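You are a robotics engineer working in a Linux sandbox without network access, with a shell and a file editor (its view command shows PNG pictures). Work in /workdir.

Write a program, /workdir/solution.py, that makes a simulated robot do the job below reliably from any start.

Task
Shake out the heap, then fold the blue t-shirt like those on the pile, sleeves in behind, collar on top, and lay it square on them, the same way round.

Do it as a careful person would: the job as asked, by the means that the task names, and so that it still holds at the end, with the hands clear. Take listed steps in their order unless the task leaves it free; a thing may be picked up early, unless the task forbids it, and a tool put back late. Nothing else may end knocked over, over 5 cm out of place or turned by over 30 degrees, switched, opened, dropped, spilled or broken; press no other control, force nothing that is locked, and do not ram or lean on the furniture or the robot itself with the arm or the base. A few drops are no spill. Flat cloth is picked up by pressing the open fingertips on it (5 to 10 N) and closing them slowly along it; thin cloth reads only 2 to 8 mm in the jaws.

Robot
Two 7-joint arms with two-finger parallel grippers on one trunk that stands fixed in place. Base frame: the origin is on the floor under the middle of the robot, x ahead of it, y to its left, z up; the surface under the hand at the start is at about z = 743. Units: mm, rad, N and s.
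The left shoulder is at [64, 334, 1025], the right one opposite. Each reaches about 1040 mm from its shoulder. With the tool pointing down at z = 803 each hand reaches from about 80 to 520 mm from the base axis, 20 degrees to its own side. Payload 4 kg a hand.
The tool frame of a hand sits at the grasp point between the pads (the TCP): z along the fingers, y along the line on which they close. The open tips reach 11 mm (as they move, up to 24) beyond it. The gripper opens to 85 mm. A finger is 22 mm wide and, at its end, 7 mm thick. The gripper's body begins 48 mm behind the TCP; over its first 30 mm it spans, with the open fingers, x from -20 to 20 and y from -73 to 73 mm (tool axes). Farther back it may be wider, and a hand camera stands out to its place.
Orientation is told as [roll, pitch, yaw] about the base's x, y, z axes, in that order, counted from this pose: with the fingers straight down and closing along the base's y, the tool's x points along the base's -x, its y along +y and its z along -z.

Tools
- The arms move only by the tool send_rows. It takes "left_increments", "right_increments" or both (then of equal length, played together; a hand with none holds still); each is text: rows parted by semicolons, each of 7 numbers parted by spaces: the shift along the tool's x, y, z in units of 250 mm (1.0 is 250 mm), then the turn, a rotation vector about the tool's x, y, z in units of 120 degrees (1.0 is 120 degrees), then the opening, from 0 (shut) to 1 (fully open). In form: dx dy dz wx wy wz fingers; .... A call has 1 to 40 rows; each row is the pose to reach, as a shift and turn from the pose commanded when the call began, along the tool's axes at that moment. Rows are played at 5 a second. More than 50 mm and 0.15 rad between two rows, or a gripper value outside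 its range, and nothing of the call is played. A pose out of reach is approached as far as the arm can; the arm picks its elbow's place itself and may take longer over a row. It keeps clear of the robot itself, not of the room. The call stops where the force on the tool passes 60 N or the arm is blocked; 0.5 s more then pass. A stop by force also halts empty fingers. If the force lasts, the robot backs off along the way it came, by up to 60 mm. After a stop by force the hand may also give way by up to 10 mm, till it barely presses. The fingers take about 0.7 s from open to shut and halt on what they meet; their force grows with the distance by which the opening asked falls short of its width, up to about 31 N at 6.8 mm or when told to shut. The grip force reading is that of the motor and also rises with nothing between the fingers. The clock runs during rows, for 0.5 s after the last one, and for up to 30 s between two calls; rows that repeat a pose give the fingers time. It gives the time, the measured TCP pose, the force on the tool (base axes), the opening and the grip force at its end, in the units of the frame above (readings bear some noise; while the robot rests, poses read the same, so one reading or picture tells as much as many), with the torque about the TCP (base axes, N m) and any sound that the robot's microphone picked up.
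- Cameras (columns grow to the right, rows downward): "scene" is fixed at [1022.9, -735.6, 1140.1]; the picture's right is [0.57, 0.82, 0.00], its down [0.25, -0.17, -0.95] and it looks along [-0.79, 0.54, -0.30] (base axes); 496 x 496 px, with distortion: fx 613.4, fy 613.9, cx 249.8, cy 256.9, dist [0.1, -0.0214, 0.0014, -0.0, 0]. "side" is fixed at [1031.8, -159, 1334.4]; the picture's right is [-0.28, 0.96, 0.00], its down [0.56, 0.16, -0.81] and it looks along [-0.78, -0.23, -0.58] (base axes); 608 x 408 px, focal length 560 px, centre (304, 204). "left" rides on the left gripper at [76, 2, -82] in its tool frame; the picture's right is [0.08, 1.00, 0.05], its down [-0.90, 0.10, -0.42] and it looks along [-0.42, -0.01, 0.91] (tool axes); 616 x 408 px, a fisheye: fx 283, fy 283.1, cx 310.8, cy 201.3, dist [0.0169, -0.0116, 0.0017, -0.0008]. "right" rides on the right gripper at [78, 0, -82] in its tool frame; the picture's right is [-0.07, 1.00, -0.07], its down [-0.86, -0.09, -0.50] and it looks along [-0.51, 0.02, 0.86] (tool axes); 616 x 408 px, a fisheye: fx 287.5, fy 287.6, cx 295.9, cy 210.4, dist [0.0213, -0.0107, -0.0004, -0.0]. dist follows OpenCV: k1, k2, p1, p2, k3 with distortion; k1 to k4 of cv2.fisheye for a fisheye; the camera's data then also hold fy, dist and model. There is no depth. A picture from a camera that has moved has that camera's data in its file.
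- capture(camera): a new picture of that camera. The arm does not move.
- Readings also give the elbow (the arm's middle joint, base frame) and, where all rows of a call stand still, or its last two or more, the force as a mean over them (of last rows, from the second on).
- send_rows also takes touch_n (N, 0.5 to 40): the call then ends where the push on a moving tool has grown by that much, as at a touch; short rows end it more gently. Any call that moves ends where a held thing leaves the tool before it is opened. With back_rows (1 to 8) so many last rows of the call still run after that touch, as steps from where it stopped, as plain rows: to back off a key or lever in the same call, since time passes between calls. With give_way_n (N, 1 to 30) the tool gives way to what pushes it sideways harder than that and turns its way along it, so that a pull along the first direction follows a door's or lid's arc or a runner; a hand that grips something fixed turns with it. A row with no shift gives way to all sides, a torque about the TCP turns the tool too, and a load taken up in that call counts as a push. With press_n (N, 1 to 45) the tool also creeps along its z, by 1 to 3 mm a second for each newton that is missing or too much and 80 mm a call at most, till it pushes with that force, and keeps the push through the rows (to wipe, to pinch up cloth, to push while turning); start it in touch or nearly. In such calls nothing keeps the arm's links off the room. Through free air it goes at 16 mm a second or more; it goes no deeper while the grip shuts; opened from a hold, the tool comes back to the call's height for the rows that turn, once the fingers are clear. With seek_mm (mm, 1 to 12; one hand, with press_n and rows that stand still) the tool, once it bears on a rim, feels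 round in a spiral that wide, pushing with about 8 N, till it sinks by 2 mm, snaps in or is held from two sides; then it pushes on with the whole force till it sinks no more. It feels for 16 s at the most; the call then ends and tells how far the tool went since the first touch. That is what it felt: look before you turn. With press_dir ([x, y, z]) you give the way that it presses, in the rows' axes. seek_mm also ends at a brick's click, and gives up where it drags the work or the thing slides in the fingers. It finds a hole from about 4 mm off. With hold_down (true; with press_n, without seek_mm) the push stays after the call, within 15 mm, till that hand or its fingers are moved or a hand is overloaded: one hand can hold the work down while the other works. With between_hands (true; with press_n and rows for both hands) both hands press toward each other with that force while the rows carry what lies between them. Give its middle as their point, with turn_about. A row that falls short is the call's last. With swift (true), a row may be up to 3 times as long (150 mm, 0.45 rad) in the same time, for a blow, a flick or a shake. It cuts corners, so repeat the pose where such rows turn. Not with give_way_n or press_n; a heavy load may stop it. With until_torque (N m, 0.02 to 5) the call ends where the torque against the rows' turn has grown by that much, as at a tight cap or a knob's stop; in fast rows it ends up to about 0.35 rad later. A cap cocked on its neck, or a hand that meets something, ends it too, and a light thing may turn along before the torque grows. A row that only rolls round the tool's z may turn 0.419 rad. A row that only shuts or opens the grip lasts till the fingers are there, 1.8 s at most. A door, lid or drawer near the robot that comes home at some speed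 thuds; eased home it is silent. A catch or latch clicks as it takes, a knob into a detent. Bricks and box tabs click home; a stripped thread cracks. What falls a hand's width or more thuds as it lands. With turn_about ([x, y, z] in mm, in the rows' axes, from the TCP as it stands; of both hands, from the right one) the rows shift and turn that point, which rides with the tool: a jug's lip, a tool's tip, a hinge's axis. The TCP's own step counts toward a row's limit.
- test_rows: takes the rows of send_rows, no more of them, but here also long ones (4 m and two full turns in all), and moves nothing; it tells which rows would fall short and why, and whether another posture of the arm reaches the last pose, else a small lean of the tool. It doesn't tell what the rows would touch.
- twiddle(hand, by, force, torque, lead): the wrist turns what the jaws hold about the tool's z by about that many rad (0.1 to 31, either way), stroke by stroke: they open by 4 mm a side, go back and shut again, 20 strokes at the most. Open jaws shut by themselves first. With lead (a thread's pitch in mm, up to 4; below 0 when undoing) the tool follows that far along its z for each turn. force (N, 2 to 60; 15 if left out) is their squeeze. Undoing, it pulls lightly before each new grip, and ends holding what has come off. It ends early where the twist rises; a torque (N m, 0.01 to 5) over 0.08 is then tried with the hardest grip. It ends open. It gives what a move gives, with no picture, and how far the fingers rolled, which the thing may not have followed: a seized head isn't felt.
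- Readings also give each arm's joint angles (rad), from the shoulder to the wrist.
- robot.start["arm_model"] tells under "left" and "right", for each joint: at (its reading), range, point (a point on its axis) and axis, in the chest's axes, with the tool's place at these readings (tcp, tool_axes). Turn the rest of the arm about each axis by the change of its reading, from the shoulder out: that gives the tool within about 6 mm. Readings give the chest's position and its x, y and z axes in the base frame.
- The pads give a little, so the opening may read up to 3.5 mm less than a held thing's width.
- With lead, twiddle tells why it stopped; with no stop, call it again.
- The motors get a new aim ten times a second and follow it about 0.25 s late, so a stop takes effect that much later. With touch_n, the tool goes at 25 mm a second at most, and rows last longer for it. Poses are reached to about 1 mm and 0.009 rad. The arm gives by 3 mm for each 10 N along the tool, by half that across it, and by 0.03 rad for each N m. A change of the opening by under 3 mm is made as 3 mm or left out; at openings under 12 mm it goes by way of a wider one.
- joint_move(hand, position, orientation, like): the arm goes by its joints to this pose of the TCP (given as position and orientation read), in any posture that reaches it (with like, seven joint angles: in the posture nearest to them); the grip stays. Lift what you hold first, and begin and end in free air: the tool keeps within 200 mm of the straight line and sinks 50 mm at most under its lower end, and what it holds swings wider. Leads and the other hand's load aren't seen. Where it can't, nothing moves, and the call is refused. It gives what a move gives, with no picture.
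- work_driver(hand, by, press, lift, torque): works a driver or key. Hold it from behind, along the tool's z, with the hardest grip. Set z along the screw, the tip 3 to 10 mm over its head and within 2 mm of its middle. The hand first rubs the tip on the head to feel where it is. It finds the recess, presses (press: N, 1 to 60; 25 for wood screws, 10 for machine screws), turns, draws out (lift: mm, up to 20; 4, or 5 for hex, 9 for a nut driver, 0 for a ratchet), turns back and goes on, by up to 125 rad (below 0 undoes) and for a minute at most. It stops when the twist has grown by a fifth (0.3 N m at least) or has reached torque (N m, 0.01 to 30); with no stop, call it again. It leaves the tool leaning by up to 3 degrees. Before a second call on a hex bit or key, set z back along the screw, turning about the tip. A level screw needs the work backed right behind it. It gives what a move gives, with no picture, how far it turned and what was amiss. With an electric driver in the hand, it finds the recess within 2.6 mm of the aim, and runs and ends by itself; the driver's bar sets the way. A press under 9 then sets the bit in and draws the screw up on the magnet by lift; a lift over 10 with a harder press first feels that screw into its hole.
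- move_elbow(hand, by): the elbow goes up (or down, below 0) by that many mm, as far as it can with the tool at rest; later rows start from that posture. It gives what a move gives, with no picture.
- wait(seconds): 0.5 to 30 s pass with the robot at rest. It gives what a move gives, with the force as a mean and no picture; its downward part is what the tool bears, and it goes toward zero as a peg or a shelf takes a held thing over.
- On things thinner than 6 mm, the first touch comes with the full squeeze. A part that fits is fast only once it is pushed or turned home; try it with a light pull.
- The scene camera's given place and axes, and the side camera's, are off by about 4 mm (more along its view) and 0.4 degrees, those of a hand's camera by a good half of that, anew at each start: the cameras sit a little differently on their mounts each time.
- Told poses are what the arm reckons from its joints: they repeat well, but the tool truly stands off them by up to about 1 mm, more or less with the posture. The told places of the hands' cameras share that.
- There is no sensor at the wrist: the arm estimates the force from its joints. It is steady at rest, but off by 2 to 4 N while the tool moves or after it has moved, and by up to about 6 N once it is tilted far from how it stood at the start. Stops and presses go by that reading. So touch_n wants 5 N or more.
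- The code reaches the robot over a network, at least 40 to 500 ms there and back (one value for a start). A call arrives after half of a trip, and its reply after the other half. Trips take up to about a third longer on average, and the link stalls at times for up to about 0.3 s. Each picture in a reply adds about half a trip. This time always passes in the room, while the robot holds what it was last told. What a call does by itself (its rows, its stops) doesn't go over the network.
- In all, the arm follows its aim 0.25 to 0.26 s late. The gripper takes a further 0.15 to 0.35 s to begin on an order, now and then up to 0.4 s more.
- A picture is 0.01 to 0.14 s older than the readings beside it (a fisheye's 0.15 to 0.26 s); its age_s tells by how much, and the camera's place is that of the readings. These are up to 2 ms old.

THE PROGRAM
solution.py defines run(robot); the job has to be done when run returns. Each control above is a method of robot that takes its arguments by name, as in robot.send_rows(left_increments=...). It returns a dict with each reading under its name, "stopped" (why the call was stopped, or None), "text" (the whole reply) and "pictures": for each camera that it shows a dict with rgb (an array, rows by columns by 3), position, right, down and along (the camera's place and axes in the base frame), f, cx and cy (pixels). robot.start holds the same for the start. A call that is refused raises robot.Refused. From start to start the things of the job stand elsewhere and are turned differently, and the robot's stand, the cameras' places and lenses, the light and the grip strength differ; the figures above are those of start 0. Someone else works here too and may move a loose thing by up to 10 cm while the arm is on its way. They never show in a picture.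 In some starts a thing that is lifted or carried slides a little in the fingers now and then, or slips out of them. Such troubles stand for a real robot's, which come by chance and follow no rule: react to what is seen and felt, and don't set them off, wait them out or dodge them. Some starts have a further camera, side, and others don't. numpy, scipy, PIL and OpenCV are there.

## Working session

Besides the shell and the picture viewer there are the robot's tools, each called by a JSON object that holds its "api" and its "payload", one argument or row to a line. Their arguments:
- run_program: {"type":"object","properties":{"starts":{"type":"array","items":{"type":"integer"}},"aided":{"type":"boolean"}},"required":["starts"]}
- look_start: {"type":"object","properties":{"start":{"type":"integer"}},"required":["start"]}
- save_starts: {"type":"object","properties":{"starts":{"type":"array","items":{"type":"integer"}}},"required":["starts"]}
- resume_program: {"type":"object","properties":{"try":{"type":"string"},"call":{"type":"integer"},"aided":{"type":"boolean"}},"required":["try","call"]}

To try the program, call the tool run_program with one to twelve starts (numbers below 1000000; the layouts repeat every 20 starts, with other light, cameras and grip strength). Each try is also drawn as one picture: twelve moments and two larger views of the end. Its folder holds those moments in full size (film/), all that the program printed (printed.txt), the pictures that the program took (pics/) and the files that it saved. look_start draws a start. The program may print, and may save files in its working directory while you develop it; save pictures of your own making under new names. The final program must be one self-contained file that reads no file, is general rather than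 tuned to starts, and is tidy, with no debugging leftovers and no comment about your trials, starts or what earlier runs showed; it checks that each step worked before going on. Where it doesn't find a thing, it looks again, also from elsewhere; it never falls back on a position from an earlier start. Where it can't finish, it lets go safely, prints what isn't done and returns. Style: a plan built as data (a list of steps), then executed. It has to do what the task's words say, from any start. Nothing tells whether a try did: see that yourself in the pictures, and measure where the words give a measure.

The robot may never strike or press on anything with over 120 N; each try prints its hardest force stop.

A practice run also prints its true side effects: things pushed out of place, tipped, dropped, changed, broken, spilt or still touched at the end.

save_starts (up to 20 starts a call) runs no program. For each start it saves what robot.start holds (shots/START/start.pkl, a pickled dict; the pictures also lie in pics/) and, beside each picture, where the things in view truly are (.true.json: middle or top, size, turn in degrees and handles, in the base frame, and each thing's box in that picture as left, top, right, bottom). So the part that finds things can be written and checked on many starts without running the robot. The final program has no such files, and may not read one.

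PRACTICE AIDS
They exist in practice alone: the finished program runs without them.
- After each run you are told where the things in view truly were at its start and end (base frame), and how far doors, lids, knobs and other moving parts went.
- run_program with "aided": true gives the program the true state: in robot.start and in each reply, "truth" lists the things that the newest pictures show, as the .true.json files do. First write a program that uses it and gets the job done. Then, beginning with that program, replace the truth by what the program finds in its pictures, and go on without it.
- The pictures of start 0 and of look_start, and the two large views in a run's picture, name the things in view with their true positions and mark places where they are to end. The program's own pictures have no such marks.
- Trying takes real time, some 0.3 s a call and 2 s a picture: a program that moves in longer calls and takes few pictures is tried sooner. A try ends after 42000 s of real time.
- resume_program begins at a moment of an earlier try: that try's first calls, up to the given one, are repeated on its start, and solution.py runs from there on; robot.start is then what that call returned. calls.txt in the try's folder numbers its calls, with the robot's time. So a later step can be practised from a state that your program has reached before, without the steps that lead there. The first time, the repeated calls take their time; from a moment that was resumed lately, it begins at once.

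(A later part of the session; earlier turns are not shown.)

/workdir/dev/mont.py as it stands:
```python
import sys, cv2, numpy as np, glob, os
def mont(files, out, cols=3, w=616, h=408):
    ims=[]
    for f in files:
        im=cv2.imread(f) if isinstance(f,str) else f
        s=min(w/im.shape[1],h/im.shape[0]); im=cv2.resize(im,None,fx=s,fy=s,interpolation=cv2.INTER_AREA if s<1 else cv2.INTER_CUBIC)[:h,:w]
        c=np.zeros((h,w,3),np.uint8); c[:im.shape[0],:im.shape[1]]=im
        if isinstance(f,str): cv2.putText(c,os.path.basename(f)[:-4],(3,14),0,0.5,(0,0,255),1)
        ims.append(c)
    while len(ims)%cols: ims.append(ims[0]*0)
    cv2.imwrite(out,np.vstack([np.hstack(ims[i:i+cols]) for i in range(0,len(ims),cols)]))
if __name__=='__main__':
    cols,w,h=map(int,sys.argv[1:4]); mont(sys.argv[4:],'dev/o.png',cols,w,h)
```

```bash
cd /workdir; sed -n 420,800p dev/main.py
```

```text
        return hidden


def mosaic(views):
    """Flattened pictures as one, each cell taken from where it is seen most steeply."""
    weights = [steep[..., None] ** 24 for _, steep in views]
    colour = (sum(view[0] * weight for view, weight in zip(views, weights)) + 1e-30) / (sum(weights) + 1e-30)
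    return colour, np.max([steep for _, steep in views], axis=0)


def find_table_edge(colour, steep):
    """The near edge of the table, as a frame whose v runs onto the table."""
    shade = np.log(colour)
    change = np.linalg.norm(np.roll(shade, 2, 0) - np.roll(shade, -2, 0), axis=-1)
    seen = ndimage.binary_erosion(steep > 0, iterations=2)
    y = np.arange(-900, -100, 8.0)
    lines = []
    for x in np.arange(226, 450, 2.0):
        for slope in np.arange(-0.2, 0.2, 0.005):
            cells = to_cell(np.column_stack([x + slope * (y + 500), y]))
            sample = np.sort(change[cells][seen[cells]])
            if len(sample) > 30 and sample[len(sample) * 3 // 10] > 0.06:
                lines.append((sample[len(sample) * 3 // 10], x, slope))
    if not lines:
        return None
    outermost = max(x for _, x, _ in lines)
    _, x, slope = max(line for line in lines if line[1] > outermost - 16)
    return Frame((x, -500), -np.arctan(slope))


Pile = namedtuple('Pile', 'box top motif')


def find_folded(picture, z):
    """The rectangle and the middle of the motif of a folded shirt whose top is near that height."""
    colour, _ = picture.flatten(z)
    found = []
    cloth = ndimage.binary_fill_holes(ndimage.binary_closing(is_blue(colour), iterations=5))
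    for patch in patches(ndimage.binary_opening(cloth, iterations=2), 20000):
        motif = patches(patch & is_motif(colour), 800)
        box = Box(contour(patch), 0.0)
        if motif and area(patch) > 0.82 * box.width * box.length:
            found.append((area(patch) / (box.width * box.length), patch, box, MAP[motif[0]].mean(0)))
    if not found:
        return None
    _, patch, box, motif = max(found, key=lambda entry: entry[0])
    inside = ndimage.binary_erosion(patch, iterations=3)

    def pale_tail(direction):
        """The motif has a pale string, which hangs away from the collar."""
        u, v = Frame(motif, direction).local(MAP)
        red = colour[..., 0][inside & (abs(u) < 18) & (v < -54) & (v > -95)]
        return np.percentile(red, 95) if len(red) else 0

    return Box(contour(patch), max(box.direction + np.arange(4) * np.pi / 2, key=pale_tail)), motif


Fit = namedtuple('Fit', 'misfit matrix collar')


class Shirt:
    """The shirt as it is seen lying on the table."""

    def __init__(self, mask, colour):
        self.mask = mask
        self.points, self.outline = MAP[mask], contour(mask)
        self.centre = self.points.mean(0)
        self.openness = area(mask) / cv2.contourArea(PATTERN.astype('f4'))
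        motif = mask & is_motif(colour)
        self.face_up = area(motif) > 400
        self.motif = MAP[motif].mean(0) if self.face_up else None

    def corners(self):
        disc = cv2.getStructuringElement(cv2.MORPH_ELLIPSE, (35, 35)).astype('f4')
        filled = cv2.filter2D(self.mask.astype('f4'), -1, disc / disc.sum())[to_cell(self.outline)]
        filled = ndimage.gaussian_filter1d(filled, 2.0, mode='wrap')
        sharpest = filled == ndimage.minimum_filter1d(filled, 41, mode='wrap')
        return list(self.outline[sharpest & (filled < max(0.39, filled.min() + 0.04))])

    def edge_point(self, near, outward):
        """Where the cloth ends on a line through a point."""
        u, v = Frame(near, angle(outward)).local(self.points)
        along = np.sort(v[(abs(u) < 8) & (abs(v) < 70)])
        if len(along) < 4:
            raise Setback('an edge of the shirt is not where it should be')
        return near + outward * (along[-4:].mean() + 1)

    def corner_grip(self, corner):
        """The place, the closing direction and the opening for pinching up a corner."""
        inward = unit(self.points[distance(self.points, corner) < 45].mean(0) - corner)
        return corner + inward * 20, across(inward), 50.0

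    def pattern_grip(self, fit, point):
        """The same for a point of the pattern."""
        if point[1] == SHOULDER[1]:
            up = fit.collar.ahead
            return self.edge_point(fit.collar.place(0, point[1] - NECK[1]) + unit(fit.matrix[0]) * point[0], up) - up * 9, up, 38.0
        place = np.array([*point, 1]) @ fit.matrix
        outward = unit(np.array([np.sign(point[0]), -1 if point[1] == HEM[1] else 0]) @ fit.matrix[:2])
        away = distance(self.outline, place)
        near = self.outline[away < away.min() + 50]
        return self.corner_grip(near[np.argmax(near @ outward)])

    def half_widths(self, frame, side, stations):
        u, v = frame.local(self.points)
        return np.array([np.max(side * u[abs(v - station) < 12], initial=0) for station in stations])

    def find_collar(self, matrix):
        """The frame in which the pattern's collar and shoulders best match the outline."""
        top = resample(PATTERN, 4)
        top = top[top[:, 1] > 405] - NECK
        miss = np.ones(MAP_X.shape)
        miss[to_cell(self.outline)] = 0
        miss = np.minimum(ndimage.distance_transform_edt(miss) * CELL, 12)
        guess = np.array([*NECK, 1]) @ matrix
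        near = self.outline[np.argsort(distance(self.outline, guess))[:70]]
        found = []
        for direction in angle(matrix[1]) + np.arange(-0.4, 0.41, 0.04):
            axes = Frame((0, 0), direction)
            spots = np.vstack([near + axes.ahead * v for v in range(-6, 7, 2)])
            mean = miss[to_cell(spots[:, None] + top @ np.array([axes.left, axes.ahead]))].mean(1)
            mean += (distance(spots, guess) / 40) ** 2
            found.append((mean.min(), Frame(spots[mean.argmin()], direction)))
        return min(found, key=lambda entry: entry[0])[1]

    def fit(self):
        """The affine map from the pattern to the table that suits the outline best."""
        tree = cKDTree(self.outline)
        model = resample(PATTERN, 10)
        lifted = np.column_stack([model, np.ones(len(model))])
        trust = np.where(abs(model[:, 0]) > 156, 0.2, 1.0)
        fits = []
        for direction in np.arange(0, 2 * np.pi, 0.4):
            up = heading(direction)
            matrix = np.vstack([-across(up), up, self.centre - 225 * up])
            for i in range(40):
                miss, nearest = tree.query(lifted @ matrix)
                target, weight = self.outline[nearest], trust / (1 + (miss / max(8, 40 - 2 * i)) ** 2)
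                if i < 20:
                    middle, aim = (np.average(p, axis=0, weights=weight) for p in (model, target))
                    m = (model - middle).T @ ((target - aim) * weight[:, None])
                    right = unit([m[0, 0] + m[1, 1], m[0, 1] - m[1, 0]])
                    matrix = np.vstack([right, across(right), aim - middle @ np.vstack([right, across(right)])])
                else:
                    root = np.sqrt(weight)[:, None]
                    matrix = np.linalg.lstsq(lifted * root, target * root, rcond=None)[0]
            misfit = np.average(np.minimum(miss, 30), weights=trust) + 20 * abs(np.linalg.svd(matrix[:2])[1] - 1).sum()
            if self.face_up:
                misfit += distance(self.motif, np.array([*MOTIF, 1]) @ matrix) / 15
            else:
                matrix[0] *= -1
            fits.append((misfit, matrix))
        misfit, matrix = min(fits, key=lambda entry: entry[0])
        return Fit(misfit, matrix, self.find_collar(matrix))


# ---------------------------------------------------------------- the job

class Job:
    def __init__(self, robot):
        self.arms = Arms(robot)
        self.table, self.expected = NOMINAL_TABLE, SEARCH_SPOTS[1]
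        self.table_edge = self.pile = self.shirt = self.body = self.collar = None
        self.count = 0  # DEV

    def snap(self, *cameras):  # DEV
        for c in cameras:  # DEV
            if c in self.arms.robot.start['pictures']: self.arms.robot.capture(camera=c)  # DEV
    def keep(self, name, pictures):  # DEV
        self.count += 1  # DEV
        cams = [dict(p.camera, tool=(p.tool.p, p.tool.axes), gap=p.tool.gap, truth=p.truth) for p in pictures]  # DEV
        pickle.dump((cams, self.table), open(f'{name}{self.count:02d}.pkl', 'wb'))  # DEV
        for t in pictures[-1].truth or []:  # DEV
            if t['name'] == 'blue t-shirt': note(' truth', name, self.count, [[int(v) for v in c] for c in t['own_corners'] + [t['neck']]], t['lies_open'], t['top_z'])  # DEV

    # Looking.

    def look(self, spot):
        """Takes a picture from above a spot, with the left hand out of the way."""
        arms = self.arms
        home = arms.shoulder['right'][:2]
        bearing = arms.bearing('right', np.array(spot))
        spot = home + heading(bearing) * np.clip(distance(spot, home) - 40, 340, 800)
        aside = arms.shoulder['left'][:2] + (400, -40)
        arms.move({'left': arms.reach('left', at(aside, self.table + 300), gap=OPEN),
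                   'right': arms.reach('right', at(spot, self.table + 330), lean=heading(bearing) * 0.35, gap=OPEN)}, rest=1)
        for hand in HANDS:
            arms.untwist(hand)
        return Picture(arms)

    def view_pile(self, spot, z):
        """Measures the folded shirt on top near a spot; the shift of its motif between two views gives its height."""
        pictures = [self.look(spot), self.look(spot - np.array([0, 160]))]
        views = [find_folded(picture, z) for picture in pictures]
        self.last_views = pictures  # DEV
        if not all(views):
            return None
        a, b = ((motif - picture.eye[:2]) / (z - picture.eye[2]) for (_, motif), picture in zip(views, pictures))
        top = z + (views[1][1] - views[0][1]) @ (a - b) / ((a - b) @ (a - b))
        view = find_folded(pictures[0], top)
        if view: note('pile', view[0].origin, np.degrees(view[0].direction), view[0].width, view[0].length, top, np.array(view[0].local(view[1])))  # DEV
        return view and Pile(view[0], top, view[1])

    def check_pile(self):
        """Follows the pile if it has been moved, and tells whether its top is bare."""
        old = self.pile
        seen = self.view_pile(old.box.origin, old.top)
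        if seen and distance(seen.box.origin, old.box.origin) > 30:
            seen = self.view_pile(seen.box.origin, old.top)
        bare = bool(seen) and max(abs(seen.top - old.top), abs(seen.box.width - old.box.width),
                                  abs(seen.box.length - old.box.length)) < 10
        if bare:
            self.pile = seen
        return bare

    def survey(self, height=6.0):
        """Looks at the shirt until all of its outline has been seen from well above."""
        spots = [self.expected, *SEARCH_SPOTS]
        allowed = self.table_edge.local(MAP)[1] > -30
        off_board = (self.pile.box.beyond(MAP) > BOARD_RIM + 14) & (self.table_edge.local(MAP)[1] > 10)
        views, shirt = [], None
        pictures = []  # DEV
        while spots and len(views) < 9:
            picture = self.look(spots.pop(0))
            views.append(picture.flatten(self.table + height, self.pile))
            pictures.append(picture)  # DEV
            colour, steep = mosaic(views)
            motif = ndimage.binary_dilation(is_motif(colour) & off_board, iterations=2)
            found = patches(ndimage.binary_fill_holes(is_blue(colour) | motif) & allowed, 3000)
            if found:
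                shirt = Shirt(found[0], colour)
                outline = shirt.outline[self.pile.box.beyond(shirt.outline) > BOARD_RIM]
                quality = ndimage.minimum_filter(steep, 7)[to_cell(outline)]
                spots = []
                if len(outline) and quality.min() < 0.88:
                    worst = outline[np.argmin(quality)]
                    spots = [worst + unit(shirt.centre - worst) * 70]
        self.keep('map', pictures)  # DEV
        if not shirt:
            raise Setback('the shirt is not on the table')
        self.shirt, self.expected = shirt, shirt.centre
        return shirt

    def feel(self, spot, highest, lowest):
        """The height of what lies under a spot."""
        def station(z):
            return {'right': self.arms.reach('right', at(spot, z))}
        self.arms.move(station(highest + 60), station(highest), rest=2)
        if not self.arms.move(station(lowest), step=4, touch_n=6):
            raise Setback('no surface was felt')
        height = self.arms.pose['right'].tips[2] - 0.3
        self.arms.move(station(height + 100))
        return height

    # Taking hold and laying down.

    def clear_of_pile(self, pose):
        ring = np.arange(12) * np.pi / 6
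        x, y, z = pose.axes.T
        hull = np.vstack([pose.p - back * z + np.outer(np.cos(ring) * deep, x) + np.outer(np.sin(ring) * (wide + share * pose.gap), y)
                          for back, deep, wide, share in HAND_SECTIONS])
        away = self.pile.box.beyond(hull[:, :2])
        return not np.any((away < 20) & (hull[:, 2] < self.pile.top + 9) | (away < BOARD_RIM + 2) & (hull[:, 2] < self.table + 12))

    def grasp_pose(self, hand, spot, closing, gap, slack=1.57, swing=0.0, splay=0.0):
        """Both fingertips on the table, closing within slack of a direction, with room to swing the wrist later."""
        bearing = self.arms.bearing(hand, spot)
        middle = bearing - np.clip(swing / 2, -0.6, 0.6)
        options = []
        for off in np.linspace(-slack, slack, 17):
            for turn in {centre + wrap(angle(closing) + np.pi / 2 + off - centre, np.pi) for centre in (bearing, middle)}:
                for tilt in np.arange(splay, 1.1, 0.04):
                    pose = Pose(np.zeros(3), heading(turn) * tilt, turn, gap)
                    pose = pose.shifted(at(spot, self.table - PRESS) - pose.tips)
                    if self.arms.reaches(hand, pose):
                        if self.clear_of_pile(pose):
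                            sideways = tilt * np.sin(turn - bearing)
                            wound = max(0, abs(turn + swing - bearing) - 2.0)
                            options.append((off ** 2 + tilt ** 2 + 6 * sideways ** 2 + 2 * wound ** 2, pose))
                        break
        if not options:
            raise Setback('the cloth cannot be reached')
        return min(options, key=lambda option: option[0])[1]

    def pair_poses(self, left, right):
        """Poses of both hands for two grips."""
        facing = facing_of(left[0], right[0])
        if abs(facing - 0.2) > 1.92 or distance(left[0], right[0]) < 160:
            raise Setback('the hands would be in each other\'s way')
        poses = {hand: self.grasp_pose(hand, *grip, swing=FACING - facing) for hand, grip in zip(HANDS, (left, right))}
        if not self.arms.can_move(raised(poses, 70), poses):
            raise Setback('the arms would be in each other\'s way')
        note('pair', left[0], right[0], np.degrees(facing), *[f'({np.linalg.norm(q.lean):.2f} {q.turn:.2f})' for q in poses.values()])  # DEV
        return poses

    def room_for(self, outline, length):
        """A frame, at the left hand's grip, in which an outline lies on free table and in that hand's reach."""
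        axes = Frame((0, 0), FACING)
        grid = np.meshgrid(np.arange(NEAREST_X, 600, 5), self.pile.box.origin[1] - np.arange(100, 600, 5))
        spots = np.stack(grid, -1).reshape(-1, 2)
        cloth = spots[:, None] + np.vstack([outline, outline + (0, 80)]) @ np.array([axes.left, axes.ahead])
        room = np.minimum(self.pile.box.beyond(cloth) - BOARD_RIM, self.table_edge.local(cloth)[1] - 8).min(1)
        reach = np.maximum(*(distance(spots + axes.ahead * s, self.arms.shoulder['left'][:2]) for s in (0, length)))
        best = np.argmin((reach / 900) ** 12 + 0.5 * np.exp(-room / 20))
        note('room', spots[best], reach[best], room[best])  # DEV
        return Frame(spots[best], FACING)

    def shake(self, poses):
        self.arms.move(poses)
        self.arms.play({hand: [pose.shifted(UP * -depth) for depth in (65, 0, 65, 0, 30)]
                        for hand, pose in poses.items()}, swift=True)

    def trail(self):
        """Lifts and shakes what the right hand holds, and draws it out on the table, its lowest end to the left."""
        arms = self.arms
        track = self.room_for(resample(np.array([(60, -90), (60, 90), (-420, 90), (-420, -90)]), 20), 0)

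        def station(u, height, tilt):
            spot = track.place(u, 0)
            return {'right': arms.reach('right', at(spot, self.table + height), lean=heading(arms.bearing('right', spot)) * tilt)}
        held = arms.pose['right']
        arms.move({'right': arms.reach('right', at(held.tips, max(held.tips[2], self.table + 200)), held.turn)})
        self.shake(station(-60, 620, 0.9))
        arms.move(station(0, 480, 0.7), station(-440, 30, 0.1))
        arms.let_go('right')
        self.expected = track.place(-250, 0)

    def lay_out(self, poses, hold):
        """Lifts the shirt with both hands, pulls it taut, shakes it and lays it down toward the robot."""
        arms = self.arms
        outline = hanging_outline(hold or BY_HEM)
        track = self.room_for(outline, outline[:, 1].max() - 25)
        arms.pinch(poses)
        pair = Pair(arms)

        def station(v, height, gap=0.0):
            return pair.at(track.place(-pair.width / 2, v), self.table + height, FACING, gap=gap)
        left = arms.pose['left'].tips[:2]
        uncrossed = Frame(left + track.ahead * max(0, LIFTING_X - left[0]), min(pair.facing, 0.9))
        arms.move(pair.at(uncrossed.place(-pair.width / 2, 0), self.table + 170, uncrossed.direction), station(240, 460))
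        if hold == BY_SHOULDERS:
            pair.width = max(pair.width, 2 * SHOULDER[0]) + 7
        else:
            pair.width = min(pair.width + 160, 520)
            arms.move({'right': station(240, 460)['right']}, step=8, touch_n=5)
            pair.width = distance(*(arms.pose[hand].tips for hand in HANDS)) - 13
            self.shake(station(240, 460))
        far = max(v for v in range(0, 511, 10) if v <= 240 or track.place(-pair.width, v)[0] < 990 and all(
            distance(track.place(u, v), arms.shoulder[hand][:2]) < 975 for hand, u in zip(HANDS, (0, -pair.width))))
        note('width', pair.width, far)  # DEV
        arms.move(station(far, 435), station(200, 178), station(45, 24), station(0, 10))
        arms.release(station(0, 10, 36), station(-8, 40, 36), station(-8, 85, 36))
        self.expected = track.place(-pair.width / 2, 200)
        return track.origin, track.place(-pair.width, 0)

    def take_corner(self):
        """Pinches, with the right hand, the corner of the shirt that stands out farthest."""
        shirt = self.shirt
        for corner in sorted(shirt.corners(), key=lambda c: -distance(c, shirt.centre)):
            if self.table_edge.local(corner)[1] > 15:
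                try:
                    pose = self.grasp_pose('right', *shirt.corner_grip(corner))
                except Setback:
                    continue
                return self.arms.pinch({'right': pose})
        inner = shirt.points[np.argmin(distance(shirt.points, shirt.centre))]
        return self.arms.pinch({'right': self.grasp_pose('right', inner, (0, 1), 60.0)})

    def take_off_pile(self):
        spot = self.pile.box.origin
        height = self.feel(spot, self.pile.top + 70, self.table - 5)
        self.arms.pinch({'right': self.arms.reach('right', at(spot, height), gap=50.0)})

    def put_down(self):
        """Lays down whatever is still held and lifts the hands clear."""
        arms = self.arms
        arms.gripping = ()
        held = [hand for hand in HANDS if arms.holds(hand)]
        for hand in HANDS:
            if hand not in held[-1:]:
                arms.let_go(hand)
```

```bash
cd /workdir; sed -n 800,1200p dev/main.py
```

```text
                arms.let_go(hand)
                aside = arms.shoulder[hand][:2] + ((400, -40) if hand == 'left' else (350, -450))
                arms.move({hand: arms.reach(hand, at(aside, self.table + 300), gap=OPEN)})
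        if 'right' in held:
            arms.gripping = ('right',)
            self.trail()
        elif held:
            track = self.room_for(hanging_outline(HOLDS[1]), 380)
            arms.move(*({'left': arms.reach('left', at(track.place(-20, v), self.table + height))} for v, height in ((330, 480), (60, 30))))
            arms.let_go('left')

    # Choosing how to spread the shirt.

    def lies_ready(self, fit, tries):
        """Whether the shirt is flat on its front with the collar near; after a few tries, drooping sleeves will do."""
        shirt = self.shirt
        up = unit(fit.matrix[1])
        body = Frame(np.array([0, 200, 1]) @ fit.matrix, angle(up))
        aside, ahead = body.local(fit.collar.origin)
        self.body = Frame(body.place(aside / 2, ahead - NECK[1]), body.direction)
        hem, waist, sleeve = np.minimum(*(shirt.half_widths(self.body, side, (30, 200, SLEEVE_GRIP)) for side in (1, -1)))
        note('fit', self.count, fit.misfit, shirt.openness, shirt.face_up, np.degrees(angle(-up)), aside, hem, waist, sleeve)  # DEV
        slack = np.clip(tries - 1, 0, 2)
        return (fit.misfit < 5.1 + 0.9 * slack and abs(aside) < 10 + 4 * slack and sleeve > (150 if slack else 175)
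                and min(hem, waist) > 135 and shirt.openness > 0.89 and not shirt.face_up and abs(wrap(angle(-up) - FACING)) < 0.25)

    def candidate_grips(self, fit, history):
        """Pairs of grips, the most promising first, each with its hold if the pattern is recognised."""
        shirt = self.shirt
        holds = [hold for hold, _ in history]
        for hold in HOLDS:
            if fit.misfit < hold.misfit and shirt.openness > 0.63 and holds[-2:] != [hold, hold]:
                try:
                    yield [shirt.pattern_grip(fit, point) for point in hold[:2]], hold
                except Setback:
                    continue
        if holds.count(None) > 4:
            return
        corners = [c for c in shirt.corners() if self.table_edge.local(c)[1] > 10]
        pairs = list(permutations(corners, 2))
        if not history:
            pairs = sorted((p for p in pairs if distance(*p) > 280), key=lambda p: -distance(*p))
        else:
            last = history[-1][1]
            hem_wide = [200 < distance(*places) < 310 for _, places in history]
            if hem_wide[-1] and not any(hem_wide[-2:-1]):
                pairs.sort(key=lambda p: distance(p, last).sum())
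            else:
                pairs = [p for p in pairs if distance(p, last).max() > 90]
                if holds.count(None) == 3:
                    pairs.sort(key=lambda p: -(p[0] + p[1]) @ heading(FACING))
                else:
                    pairs.sort(key=lambda p: distance(p[0], last[0]))
                    pairs.sort(key=lambda p: 2 * distance(p, last[0]).min() + abs(distance(*p) - 290)
                               + 100 * abs(wrap(angle(p[1] - p[0]) - FACING, np.pi)))
        for pair in pairs[:10]:
            yield [shirt.corner_grip(corner) for corner in pair], None

    # Folding.

    def fold_over(self, grip, start, end, outward, height):
        """Pinches the cloth with the right hand and lays it over in an arc from start to end."""
        arms = self.arms
        arms.pinch({'right': self.grasp_pose('right', *grip, slack=0.5)})
        held = arms.pose['right']
        radius = distance(start, end) / 2
        swing = -1.7 * wrap(held.turn + np.pi / 2 - angle(outward), np.pi)
        way = []
        for t in np.linspace(0, 1, max(5, int(radius / 16)) + 1):
            spot = start + (end - start) * (1 - np.cos(np.pi * t)) / 2
            z = self.table + 0.5 * radius * np.sin(np.pi * t) + 12 + t * (height - 12)
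            way.append({'right': arms.reach('right', at(spot, z), held.turn + swing * t, held.lean + outward * 0.5 * t)})
        arms.move(*way)
        opened = arms.pose['right']._replace(gap=40.0)
        arms.release({'right': opened}, {'right': opened.shifted(at(outward * -20, 70))})

    def fold_sleeve(self, side, v, line, height):
        """Lays what lies beyond the fold line at v onto the back."""
        body = self.body
        outward = body.left * side
        edge = self.shirt.edge_point(body.place(side * self.shirt.half_widths(body, side, [v])[0], v), outward)
        spot, over = edge - outward * 23, side * body.local(edge)[0] - line
        note('sleeve', v, over)  # DEV
        self.fold_over((spot, unit(outward - body.ahead * 0.25), 30.0), spot + body.ahead * 5,
                       spot + body.ahead * 8 - outward * max(2 * over - 60, over + 12), outward, height)

    def fold_corner(self, side, corner, line):
        """Lays a corner of the hem onto the back."""
        body = self.body
        outward = body.left * side
        spot, over = self.shirt.edge_point(corner + body.ahead * 20, outward), side * body.local(corner)[0] - line
        hem = body.local(self.shirt.edge_point(body.place(0, 10), -body.ahead))[1]
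        note('corner', over, hem)  # DEV
        self.fold_over((spot - outward * 5, outward, 34.0), spot - outward * 18,
                       body.place(side * max(line - over - 14, 31), hem + 27), outward, 16)

    def narrow_pair(self, spots, closing, gap):
        """Poses for both hands close together, the left one leaning away from the right."""
        spots = sorted(spots, key=lambda spot: -spot[1])
        return {hand: self.grasp_pose(hand, spot, closing, gap, slack=0.2, splay=splay)
                for hand, spot, splay in zip(HANDS, spots, (SPLAY, 0.0))}

    def nudge(self, centre, by):
        """Slides the stacked shirt along the pile under the shut fingers of both hands."""
        box = self.pile.box

        def station(shift, height):
            return {hand: self.arms.reach(hand, at(centre + shift + box.left * u, self.pile.top + height),
                                          box.direction - np.pi / 2, box.left * lean)
                    for hand, u, lean in zip(HANDS, (62, -66), (-SPLAY, 0.0))}
        self.arms.move(station(0, 140), station(0, 60))
        self.arms.move(station(0, 16), station(by, 16), station(by, 60), step=12)
        self.arms.move(station(by, 140))

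    # The steps of the plan.

    def look_around(self):
        pictures = []
        for spot in SEARCH_SPOTS:
            pictures.append(self.look(spot))
            view = len(pictures) > 2 and find_folded(pictures[-1], self.table + 40)
            rough = view and self.view_pile(view[0].origin, self.table + 40)
            self.pile = rough and self.view_pile(rough.box.origin, rough.top)
            if self.pile:
                break
        else:
            raise Setback('no pile of folded shirts was found')
        self.keep('all', pictures + self.last_views)  # DEV
        colour, steep = mosaic([picture.flatten(self.table) for picture in pictures])
        cloth = is_blue(colour) & WORK_AREA
        self.table_edge = find_table_edge(colour, steep) or Frame((MAP_X[cloth].min() - 40, 0), 0.0)
        bare = (ndimage.distance_transform_edt(~cloth & (steep > 0.7)) * CELL > 100) & (self.table_edge.local(MAP)[1] > 80)
        if not bare.any():
            raise Setback('there is no free place on the table')
        spots = MAP[bare]
        self.table = self.feel(spots[np.argmin(distance(spots, SEARCH_SPOTS[1]))], NOMINAL_TABLE + 30, NOMINAL_TABLE - 40)
        note('table', self.table, self.table_edge.origin, self.table_edge.direction)  # DEV

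    def shake_out(self):
        bare = self.check_pile()
        try:
            self.survey(height=12)
            self.take_corner()
        except Setback:
            if bare or self.arms.gripping:
                raise
            self.take_off_pile()
        self.trail()

    def spread(self):
        history = []
        for _ in range(14):
            self.check_pile()
            fit = self.survey().fit()
            if self.lies_ready(fit, [hold for hold, _ in history].count(BY_SHOULDERS)):
                return
            if _ >= 10: break  # DEV
            for grips, hold in self.candidate_grips(fit, history):
                try:
                    poses = self.pair_poses(*grips)
                except Setback:
                    continue
                note('HOLD', hold and HOLDS.index(hold), len(history))  # DEV
                history.append((hold, self.lay_out(poses, hold)))
                break
            else:
                note('HOLD trail')  # DEV
                self.take_corner()
                self.trail()
                history = []
        raise Setback('the shirt does not come to lie flat')

    def fold_side(self, side, height):
        body, line = self.body, self.pile.box.width / 2 - 1
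        stations = np.arange(196, 400, 20)
        for moves_left in range(5, -1, -1):
            u, v = body.local(self.shirt.points)
            corner = np.argmax(np.where(v < 185, side * u - 0.3 * v, -np.inf))
            over = self.shirt.half_widths(body, side, stations) - line
            note('side', side, self.shirt.half_widths(body, side, np.arange(30, 391, 40)))  # DEV
            if over.min() < -20:
                break
            if over.max() < 13 and side * u[corner] - line < 9:
                return
            if not moves_left:
                break
            try:
                if over[stations == SLEEVE_GRIP] > 50:
                    self.fold_sleeve(side, SLEEVE_GRIP, line, height)
                elif side * u[corner] - line >= 9:
                    self.fold_corner(side, self.shirt.points[corner], line)
                else:
                    self.fold_sleeve(side, min(stations[over.argmax()], 370), line, height + 5)
            except Slip:
                note('SLIP')  # DEV
                self.arms.let_go('right')
            self.survey()
        raise Setback('a side is not folded straight')

    def fold_hem(self):
        arms, body, shirt = self.arms, self.body, self.shirt
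        left, right = (shirt.half_widths(body, side, (50, 230, 300, 375)) for side in (1, -1))
        middle = (left - right) / 2
        apart = np.clip((left[0] + right[0]) / 2 - 16, 64, 72)
        spots = [shirt.edge_point(body.place(middle[0] + side * apart, 10), -body.ahead) + body.ahead * 23 for side in (1, -1)]
        self.collar = np.mean([shirt.edge_point(body.place(middle[1:].mean() + u, 405), body.ahead) for u in (-25, 25)], axis=0)
        arms.pinch(self.narrow_pair(spots, body.ahead, 32.0))
        pair = Pair(arms, SPLAY)
        start, end, facing = pair.centre + body.ahead * 16, self.collar - body.ahead * (COLLAR_GRIP + 18), angle(-body.ahead)
        arms.move(*(pair.at(start + (end - start) * (1 - np.cos(np.pi * t)) / 2 + (pair.centre - start) * (1 - t) ** 3,
                            self.table + 0.4 * distance(start, end) * np.sin(np.pi * t) + 35 * t,
                            pair.facing + wrap(facing - pair.facing) * t) for t in np.linspace(0.1, 1, 10)))
        arms.release(pair.at(end, self.table + 35, facing, gap=40), pair.at(end + body.ahead * 10, self.table + 100, facing, gap=40))
        self.expected = body.place(0, 320)
        packet = Box(self.survey(height=14).outline, body.direction)
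        note('packet', np.array(body.local(packet.origin)), np.degrees(wrap(packet.direction - body.direction)), packet.width, packet.length, np.array(body.local(self.collar)))  # DEV
        if abs(packet.width - self.pile.box.width - 8) > 22 or abs(packet.length - self.pile.box.length - 26) > 22:
            raise Setback('the folded shirt is not the size of the others')

    def stack(self):
        arms, body = self.arms, self.body
        self.check_pile()
        box, top = self.pile.box, self.pile.top
        u, v = body.local(self.shirt.points)
        grip = body.local(self.collar)[1] - COLLAR_GRIP
        hang = grip - np.percentile(v, 1)
        poses = self.narrow_pair([body.place(u.mean() + side * 68, grip + COLLAR_GRIP / 2) for side in (1, -1)], body.ahead, COLLAR_GRIP)
        arms.pinch({hand: arms.reach(hand, q.tips, q.turn, q.lean - body.ahead * 0.06, q.gap) for hand, q in poses.items()},
                   toward=-body.ahead)
        pair = Pair(arms, SPLAY)
        end = (hang - COLLAR_GRIP) / 2 - 16
        note('stack', hang, end)  # DEV

        def station(v, height, pitch=0.0, gap=0.0):
            return pair.at(box.place(-5, v), top + height, box.direction, pitch, gap)
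        arms.move(pair.at(pair.centre - body.ahead * 50, self.table + 90, pair.facing),
                  pair.at(pair.centre - body.ahead * 130, self.table + hang + 110, pair.facing),
                  station(end - hang + 2, hang + 55), step=30, rest=5)
        self.snap('right')  # DEV
        arms.move(station(end - hang + 7, hang + 5), station(end, 35, -0.6), step=20)
        # Sweeping on with the fingers ajar unrolls the collar.
        arms.release(station(end, 31, -0.6, 24), rest=2)
        arms.move(station(end + 85, 24, -0.6, 24), station(end + 90, 130, -0.3, 24), step=25)

    def square(self):
        box = self.pile.box
        wanted = self.pile.motif + box.ahead * 8
        for nudges_left in (2, 1, 0):
            seen = self.view_pile(box.origin, self.pile.top + 40)
            self.keep('top', self.last_views); self.snap('side', 'scene')  # DEV
            if not seen or seen.top < self.pile.top + 12:
                raise Setback('the shirt does not lie on the pile')
            off = (seen.motif - wanted + 2 * (seen.box.origin - box.origin)) / 2.5
            note('motif', np.array(box.local(seen.motif)), np.array(box.local(seen.box.origin)), np.array(box.local(box.origin + off)), np.degrees(wrap(seen.box.direction - box.direction, np.pi / 2)), box.beyond(seen.box.points).max())  # DEV
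            if np.linalg.norm(off) < 9 or not nudges_left:
                break
            self.nudge(box.origin + off, -off)
        if np.linalg.norm(off) > 15 or box.beyond(seen.box.points).max() > 18:
            raise Setback('the shirt does not lie square on the pile')


def hanging_outline(hold):
    """The outline that a shirt laid out from a hold will have, counted from the left hand's grip."""
    outline, inset = resample(PATTERN, 15), 0
    if hold.left[1] != SHOULDER[1]:
        outline[:, 0], inset = np.clip(outline[:, 0], -185, 185), 15
    u, v = Frame(hold.left, facing_of(np.array(hold.left), hold.right)).local(outline)
    return np.column_stack([u + inset, v * np.sign(v.mean()) - 22])


# What is to be done, by which action with which arguments, and to which step a setback leads back.
Step = namedtuple('Step', 'what action arguments back_to')
PLAN = [
    Step('find the pile and the table', Job.look_around, (), 0),
    Step('shake out the heap', Job.shake_out, (), 1),
    Step('spread the shirt on its front', Job.spread, (), 2),
    Step('fold in the first sleeve', Job.fold_side, (-1, 17), 2),
    Step('fold in the second sleeve', Job.fold_side, (1, 25), 2),
    Step('fold the hem up to the collar', Job.fold_hem, (), 2),
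    Step('turn the shirt over onto the pile', Job.stack, (), 1),
    Step('smooth it and see that it lies square', Job.square, (), 1),
]
MOST_SETBACKS = 8
MOST_SETBACKS = 3  # DEV


def run(robot):
    job = Job(robot)
    index = setbacks = 0
    while index < len(PLAN):
        step = PLAN[index]
        note('STEP', step.what)  # DEV
        try:
            step.action(job, *step.arguments)
            index += 1
        except (Setback, robot.Refused) as trouble:
            print(f'Could not {step.what}: {trouble}.')
            note('SETBACK', trouble); job.snap('scene', 'side')  # DEV
            if 'straight' in str(trouble) or 'size' in str(trouble): index += 1; continue  # DEV
            if index > 2 or 'lie flat' in str(trouble): setbacks = 99  # DEV
            for _ in range(3):
                try:
                    job.put_down()
                    break
                except (Setback, robot.Refused) as more:
                    print(f'While letting go: {more}.')
            setbacks += 1
            if setbacks >= MOST_SETBACKS:
                print('Not done: ' + '; '.join(rest.what for rest in PLAN[index:]) + '.')
                return
            index = step.back_to
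    print('The shirt lies folded on the pile.')
```

```bash
cd /workdir; ls runs | tail -30; cat dev/sum.sh; cat dev/mk.sh; cat dev/dbg.py; cat dev/h.py; cat dev/x2.py; cat dev/top.py; cat dev/tv.py
```

```text
017_start54
017_start56
018_start40
019_start60
019_start62
019_start63
019_start64
019_start66
019_start67
019_start68
019_start70
019_start72
019_start73
019_start74
019_start75
020_start62
021_start62
022_start60
023_start81
023_start84
023_start85
023_start88
023_start89
023_start91
023_start92
023_start94
023_start96
023_start97
023_start98
023_start99
for d in /workdir/runs/$1*; do echo "== ${d##*/} $(grep -o ' R[0-9]* ' $d/log.txt | tail -1)"; grep -E '^(fit|HOLD|width|SETBACK|pair)' $d/log.txt | awk '/^fit/{printf "\n #%s m%.1f a%s %s",$2,$3,$4,substr($5,1,1)} /^pair/{sub(/.*\] /,""); f=$1} /^HOLD/{printf " >%s/%s f%d",$2,$3,f} /^width/{printf " w%d",$2} /^SETBACK/{printf " !%s",$NF}' | tr -d '\n' | sed 's/None//g'; echo; done
cd /workdir
if [ "$1" = final ]; then grep -v '# DEV$' dev/main.py | cat -s > /tmp/s.py; grep -v '# DEV$' dev/main.py > solution.py; else cat dev/main.py $1 > solution.py; fi
python3 -m py_compile solution.py
_pp=Job.pair_poses
def pp(self,*g):
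    try: return _pp(self,*g)
    except Setback as e:
        note('no pair',g[0][0],g[1][0],e); raise
Job.pair_poses=pp
def setup(robot,table,edge,slope,pile,folded=True):
    job=Job(robot); job.table=table; job.table_edge=Frame((edge,-500),slope)
    job.pile=job.view_pile(np.array(pile,float),table+40)
    job.expected=np.array(pile)+(60,-380); s=job.survey()
    b=Box(s.outline,FACING+np.pi); job.body=Frame(b.place(0,-b.length/2-8),b.direction); note('strip',b.width,b.length)
    return job
def T(job,tag,*cams,fr=None):
    for c in cams or('scene',): r=job.arms.robot.capture(camera=c)
    for t in r.get('truth') or []:
        if t['name']=='blue t-shirt':
            fr=fr or job.body
            note('  T',tag,[[int(v) for v in (*fr.local(np.array(c[:2])),c[2]-job.table)] for c in t['own_corners'][:2]+[t['neck'],job.arms.pose['right'].tips]],t['top_z']-job.table)
def hem(self,back):
        arms, body, shirt = self.arms, self.body, self.shirt
        left, right = (shirt.half_widths(body, side, (50, 230, 300, 375)) for side in (1, -1))
        middle = (left - right) / 2
        apart = np.clip((left[0] + right[0]) / 2 - 16, 64, 72)
        spots = [shirt.edge_point(body.place(middle[0] + side * apart, 10), -body.ahead) + body.ahead * 23 for side in (1, -1)]
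        self.collar = np.mean([shirt.edge_point(body.place(middle[1:].mean() + u, 405), body.ahead) for u in (-25, 25)], axis=0)
        arms.pinch(self.narrow_pair(spots, body.ahead, 32.0))
        pair = Pair(arms, SPLAY)
        start, end, facing = pair.centre + body.ahead * 16, self.collar - body.ahead * back, angle(-body.ahead)
        arms.move(*(pair.at(start + (end - start) * (1 - np.cos(np.pi * t)) / 2 + (pair.centre - start) * (1 - t) ** 3,
                            self.table + 0.4 * distance(start, end) * np.sin(np.pi * t) + 35 * t,
                            pair.facing + wrap(facing - pair.facing) * t) for t in np.linspace(0.1, 1, 10)))
        arms.release(pair.at(end, self.table + 35, facing, gap=40), pair.at(end + body.ahead * 10, self.table + 100, facing, gap=40))
        self.expected = body.place(0, 320)
        packet = Box(self.survey(height=14).outline, body.direction)
        note('packet', np.array(body.local(packet.origin)), np.degrees(wrap(packet.direction - body.direction)), packet.width, packet.length, np.array(body.local(self.collar)))
        T(self,'hem','side','scene')
def run(robot):
    self=job=setup(robot,743.0,290,0,(521,-49)); arms,body=job.arms,job.body
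    hem(job,100)
    box, top = self.pile.box, self.pile.top
    u, v = body.local(self.shirt.points)
    grip = body.local(self.collar)[1] - 41
    hang = grip - 40 - np.percentile(v, 1)
    poses = self.narrow_pair([body.place(u.mean() + side * 70, grip) for side in (1, -1)], body.ahead, 80.0)
    arms.pinch({hand: arms.reach(hand, q.tips, q.turn, q.lean - body.ahead * 0.06, q.gap) for hand, q in poses.items()}, toward=-body.ahead)
    T(job,'pinched','right','scene')
    pair = Pair(arms, SPLAY)
    end = 100 - 66
    note('stack', hang, end)
    def station(v, height, pitch=0.0, gap=0.0):
        return pair.at(box.place(0, v), top + height, box.direction, pitch, gap)
    arms.move(pair.at(pair.centre - body.ahead * 50, self.table + 90, pair.facing),
              pair.at(pair.centre - body.ahead * 130, self.table + hang + 110, pair.facing), step=30)
    T(job,'lifted','right','side','scene')
    arms.move(station(end-hang-5, hang + 55), step=30, rest=5)
    T(job,'over','side',fr=box)
    arms.move(station(end-hang, hang +5), station(end, 35, -0.6), step=20)
    T(job,'laid','right','scene','side',fr=box)
    arms.release(station(end, 31, -0.6, 24))
    T(job,'opened','right','side',fr=box)
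    arms.move(station(end + 85, 24, -0.6, 24), station(end + 90, 130, -0.3, 24), step=25)
    self.view_pile(box.origin, self.pile.top + 40); self.keep('top', self.last_views); T(job,'end','scene','side',fr=box)
"""top.py pkl... : true state of the stacked shirt in the pile's frame"""
import sys,pickle,json,numpy as np
sys.path.insert(0,'/workdir/dev')
from main import Frame
def pile_frame(f):
    n=int(f.split('start')[1].split('/')[0])%20
    T=[t for t in json.load(open(f'/workdir/shots/{n}/pics/000_left.true.json'))['things'] if t['name'].startswith('folded')][0]
    return Frame(T['centre'][:2],np.radians(T['yaw']+90)),T
if __name__=='__main__':
  for f in sys.argv[1:]:
    cams,table=pickle.load(open(f,'rb')); fr,T=pile_frame(f)
    t=[t for t in cams[0]['truth'] if t['name']=='blue t-shirt'][0]
    L=lambda p: [int(round(v)) for v in fr.local(np.array(p[:2]))]
    print(f[5:-4],'box',[L(c) for c in t['corners']],'own',[L(c) for c in t['own_corners']],'N',L(t['neck']),'top',int(t['top_z']-table-49),t['lies_open'])
  if len(sys.argv)==2: print(t,T)
"""tv.py COLS SIZE pkl... : top views of the pile, in the pile's frame (1 px = 300/SIZE mm)"""
import sys,pickle,numpy as np,cv2
sys.path.insert(0,'/workdir/dev')
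from top import pile_frame
from mont import mont
def view(f,S,z=None):
    cams,table=pickle.load(open(f,'rb')); fr,T=pile_frame(f); c=cams[0]
    g=(np.arange(S)-S/2)*-320/S; V,U=np.meshgrid(g,g,indexing='ij')
    P=fr.origin+U[...,None]*fr.left+V[...,None]*fr.ahead
    rays=np.dstack([P,np.full(U.shape,table+(z or 75))])-c['position']
    x,y,d=(rays@c[k] for k in('right','down','along')); off=np.hypot(x,y)+1e-9; th=np.arctan2(off,d)
    s=th*np.polyval([*c['dist'][::-1],1],th**2)/off
    im=cv2.remap(c['rgb'][...,::-1],(c['f']*x*s+c['cx']).astype('f4'),(c['fy']*y*s+c['cy']).astype('f4'),cv2.INTER_CUBIC).copy()
    px=lambda u,v:(int(S/2-u*S/320),int(S/2-v*S/320))
    cv2.rectangle(im,px(94.5,114.5),px(-94.5,-114.5),(0,255,0),1)
    for t in c.get('truth') or []:
        if t['name']=='blue t-shirt':
            for n,p in zip('hhssN',t['own_corners']+[t['neck']]): cv2.putText(im,n,tuple(np.add(px(*fr.local(np.array(p[:2]))),(-4,4))),0,0.45,(0,255,255),1)
    cv2.putText(im,f[5:-4].replace('_start',':'),(3,14),0,0.5,(0,0,255),1)
    return im
if __name__=='__main__':
    S=int(sys.argv[2]); mont([view(f,S) for f in sys.argv[3:]],'/workdir/dev/o.png',int(sys.argv[1]),S,S)
```

```bash
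cd /workdir; sh dev/sum.sh 023 | cut -c1-400 | head -120
```

```text
== 023_start81  R5170 
 #3 m21.6 a0.38 F >/0 f24 w419 #4 m18.6 a0.58 T >/1 f51 w345 #5 m4.4 a0.94 F >3/2 f59 !fingers #6 m19.2 a0.47 F >/0 f21 w486 #7 m20.8 a0.54 F >/1 f61 w287 #8 m21.9 a0.47 F >trail/ f61 #9 m19.0 a0.44 F >/0 f37 w502 #10 m10.7 a0.78 F >1/1 f26 w304 #11 m6.7 a0.92 T >0/2 f23 w251 #12 m3.1 a0.98 F !straight
== 023_start84  R4830 
 #3 m22.7 a0.29 F >/0 f14 w448 #4 m24.1 a0.40 F >/1 f96 w280 #5 m9.4 a0.75 T >1/2 f27 !fingers #6 m22.3 a0.38 F >/0 f33 w507 #7 m19.8 a0.66 T >trail/ f33 #8 m23.1 a0.32 T >/0 f32 w490 #9 m21.1 a0.53 T >/1 f45 w361 #10 m7.4 a0.91 T >0/2 f95 w251 #11 m5.4 a0.93 F >0/3 f27 w251 #12 m4.7 a0.95 F
== 023_start85  R5301 
 #3 m22.6 a0.28 F >/0 f17 w466 #4 m22.8 a0.42 F >/1 f-95 w333 #5 m9.2 a0.83 F >4/2 f-35 w336 #6 m6.2 a0.91 F >0/3 f-73 !fingers #7 m21.4 a0.37 F >trail/ f-73 #8 m22.2 a0.33 F >/0 f39 w441 #9 m22.6 a0.66 T >/1 f95 w290 #10 m11.1 a0.73 F >1/2 f44 w293 #11 m8.6 a0.79 T >0/3 f40 !cloth #12 m8.9 a0.79 T >0/0 f39 w251 #13 m9.1 a0.85 F >1/1 f21 w274 #14 m5.3 a0.90 T >0/2 f24 w251 #15 m5.6 a0.92 F !pile
== 023_start88  R4362 
 #3 m25.0 a0.34 T >/0 f23 w472 #4 m20.7 a0.50 T >trail/ f23 #5 m24.7 a0.35 T >/0 f37 w501 #6 m16.9 a0.57 F >/1 f94 w291 #7 m7.8 a0.82 T >0/2 f31 w251 #8 m6.6 a0.94 F >0/3 f30 w252 #9 m5.0 a0.95 F >1/4 f23 w307 #10 m8.6 a0.84 T >0/5 f28 w251 #11 m6.6 a0.89 F !straight
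== 023_start89  R3940 
 #3 m20.5 a0.37 F >/0 f32 w439 #4 m26.1 a0.47 T >/1 f54 w273 #5 m11.2 a0.73 F >3/2 f53 w376 #6 m7.2 a0.93 T >1/3 f-58 w278 #7 m4.0 a0.94 T >0/4 f25 w251 #8 m3.6 a0.96 F !straight
== 023_start91  R4909 
 #3 m23.1 a0.31 T >/0 f38 w412 #4 m24.9 a0.57 T >/1 f100 !fingers #5 m28.8 a0.36 T >/0 f25 !fingers #6 m23.6 a0.28 F >/0 f-76 w452 #7 m20.0 a0.48 F >/1 f80 w266 #8 m21.2 a0.43 F >trail/ f80 #9 m23.9 a0.32 F >/0 f33 w461 #10 m21.5 a0.44 F >/1 f62 w274 #11 m15.4 a0.70 T >3/2 f-73 w313 #12 m9.9 a0.83 T >1/3 f-42 !fingers
== 023_start92  R4325 
 #3 m22.0 a0.33 F >/0 f32 w483 #4 m24.6 a0.38 T >trail/ f32 #5 m27.0 a0.41 T >/0 f26 w507 #6 m17.9 a0.65 F >/1 f91 w287 #7 m11.1 a0.75 T >3/2 f-66 w349 #8 m11.2 a0.82 T >1/3 f-52 w245 #9 m8.9 a0.90 T >0/4 f25 w251 #10 m3.6 a0.95 F !straight !pile
== 023_start94  R3059 
 #3 m23.4 a0.26 F >trail/ f0 #4 m21.7 a0.43 F >/0 f29 w507 #5 m19.2 a0.67 F >/1 f90 w202 #6 m11.8 a0.70 F >1/2 f48 w271 #7 m5.5 a0.92 F >4/3 f-46 w357 #8 m5.2 a0.95 F >0/4 f-82 w251 #9 m4.1 a0.96 F !reached
== 023_start96  R4819 
 #3 m23.5 a0.34 T >/0 f36 w456 #4 m22.6 a0.57 T >/1 f87 w210 #5 m15.1 a0.65 T >1/2 f35 w192 #6 m12.4 a0.72 T >1/3 f29 w211 #7 m10.9 a0.74 T >2/4 f44 !fingers #8 m23.3 a0.29 F >/0 f-52 w371 #9 m12.6 a0.69 F >1/1 f38 w272 #10 m8.8 a0.79 F >4/2 f-54 w323 #11 m8.3 a0.87 F >0/3 f-78 w251 #12 m3.3 a0.96 F
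== 023_start97  R4050 
 #3 m21.4 a0.35 F >/0 f32 w412 #4 m22.5 a0.53 T >/1 f50 w274 #5 m9.7 a0.78 F >3/2 f58 w346 #6 m3.6 a0.95 T >1/3 f-54 w289 #7 m3.5 a0.94 T >0/4 f25 w251 #8 m3.5 a0.95 F !straight !pile
== 023_start98  R3825 
 #3 m22.0 a0.34 F >/0 f7 w409 #4 m14.0 a0.72 T >1/1 f-72 w272 #5 m5.7 a0.90 T >0/2 f25 w252 #6 m4.5 a0.93 F >0/3 f26 w251 #7 m3.5 a0.96 F !straight !pile
== 023_start99  R4470 
 #3 m22.9 a0.30 F >/0 f23 w411 #4 m23.3 a0.39 T >/1 f54 w387 #5 m18.9 a0.57 F >/2 f-73 w313 #6 m15.5 a0.70 F >/3 f73 w305 #7 m12.8 a0.75 T >3/4 f-85 w287 #8 m6.7 a0.93 T >1/5 f-48 w255 #9 m8.4 a0.79 T >0/6 f27 w251 #10 m10.8 a0.79 F >1/7 f26 w257 #11 m12.1 a0.71 T >1/8 f26 w256 #12 m12.2 a0.70 T >2/9 f36 w315 #13 m10.9 a0.73 F !flat
```

```bash
cd /workdir; ls runs/023_start81 | head -50; F=$(for d in runs/023_*; do ls $d/top*.pkl 2>/dev/null | tail -1; done); python3 dev/tv.py 3 420 $F; python3 dev/top.py $F; python3 dev/top.py runs/023_start81/top*.pkl | head -1;  python3 dev/top.py $(ls runs/023_start81/top*.pkl | tail -1) | tail -1
```

```text
all01.pkl
calls.txt
film
film.png
log.txt
map02.pkl
map03.pkl
map04.pkl
map05.pkl
map06.pkl
map07.pkl
map08.pkl
map09.pkl
map10.pkl
map11.pkl
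map12.pkl
map13.pkl
map14.pkl
map15.pkl
map16.pkl
map17.pkl
map18.pkl
map19.pkl
map20.pkl
map21.pkl
pics
printed.txt
solution.py
top22.pkl
top23.pkl
top24.pkl
023_start81/top24 box [[102, -105], [-94, -110], [-76, 79], [87, 75]] own [[33, 58], [-47, 45], [36, -13], [-46, -10]] N [11, 86] top 42 0.27
023_start84/top20 box [[92, -117], [-92, -94], [-76, 72], [90, 68]] own [[54, 59], [-28, 62], [-62, -20], [-14, 4]] N [11, 62] top 44 0.24
023_start85/top21 box [[-96, -211], [-178, -183], [-58, 86], [89, 62]] own [[-136, -74], [-159, -129], [-22, -44], [77, -21]] N [-8, 75] top 35 0.34
023_start88/top20 box [[94, -107], [-89, -104], [-78, 101], [78, 70]] own [[50, 56], [-7, 41], [12, -21], [43, 41]] N [-33, 42] top 64 0.24
023_start89/top17 box [[86, -101], [-101, -99], [-76, 91], [85, 69]] own [[30, 71], [-46, 59], [15, -4], [-28, -14]] N [9, 93] top 48 0.25
023_start92/top20 box [[96, -112], [-83, -84], [-72, 51], [92, 77]] own [[52, 84], [-33, -46], [35, -32], [-30, -32]] N [6, 67] top 49 0.23
023_start96/top19 box [[-90, -93], [-88, 92], [86, 93], [86, -104]] own [[60, 87], [-38, 91], [27, -6], [16, -39]] N [-9, 75] top 39 0.26
023_start97/top19 box [[-79, -105], [-83, 73], [74, 91], [111, -92]] own [[12, 81], [-47, 60], [33, -15], [-46, -25]] N [2, 84] top 48 0.25
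023_start98/top18 box [[91, -91], [-105, -62], [-65, 124], [109, 87]] own [[59, 93], [-28, 106], [33, 25], [-30, 50]] N [15, 111] top 37 0.27
023_start81/top22 box [[103, -111], [-94, -111], [-75, 71], [88, 74]] own [[33, 56], [-46, 42], [37, -17], [-45, -14]] N [11, 80] top 43 0.26
{'name': 'blue t-shirt', 'centre': [555.0, -77.0, 801.0], 'corners': [[436.0, -33.0, 802.0], [530.0, -205.0, 803.0], [684.0, -95.0, 799.0], [599.0, 44.0, 786.0]], 'top_z': 827.0, 'own_corners': [[612.0, -11.0, 796.0], [640.0, -87.0, 793.0], [549.0, -44.0, 789.0], [593.0, -114.0, 805.0]], 'lies_open': 0.27, 'neck': [647.0, -17.0, 787.0]} {'name': 'folded blue t-shirt', 'centre': [578.0, -69.0, 774.0], 'size': [189.0, 229.0, 21.0], 'yaw': -60.0, 'tilt': 0, 'foot_top_z': [764.0, 785.0], 'box': [242, 74, 423, 251]}
```

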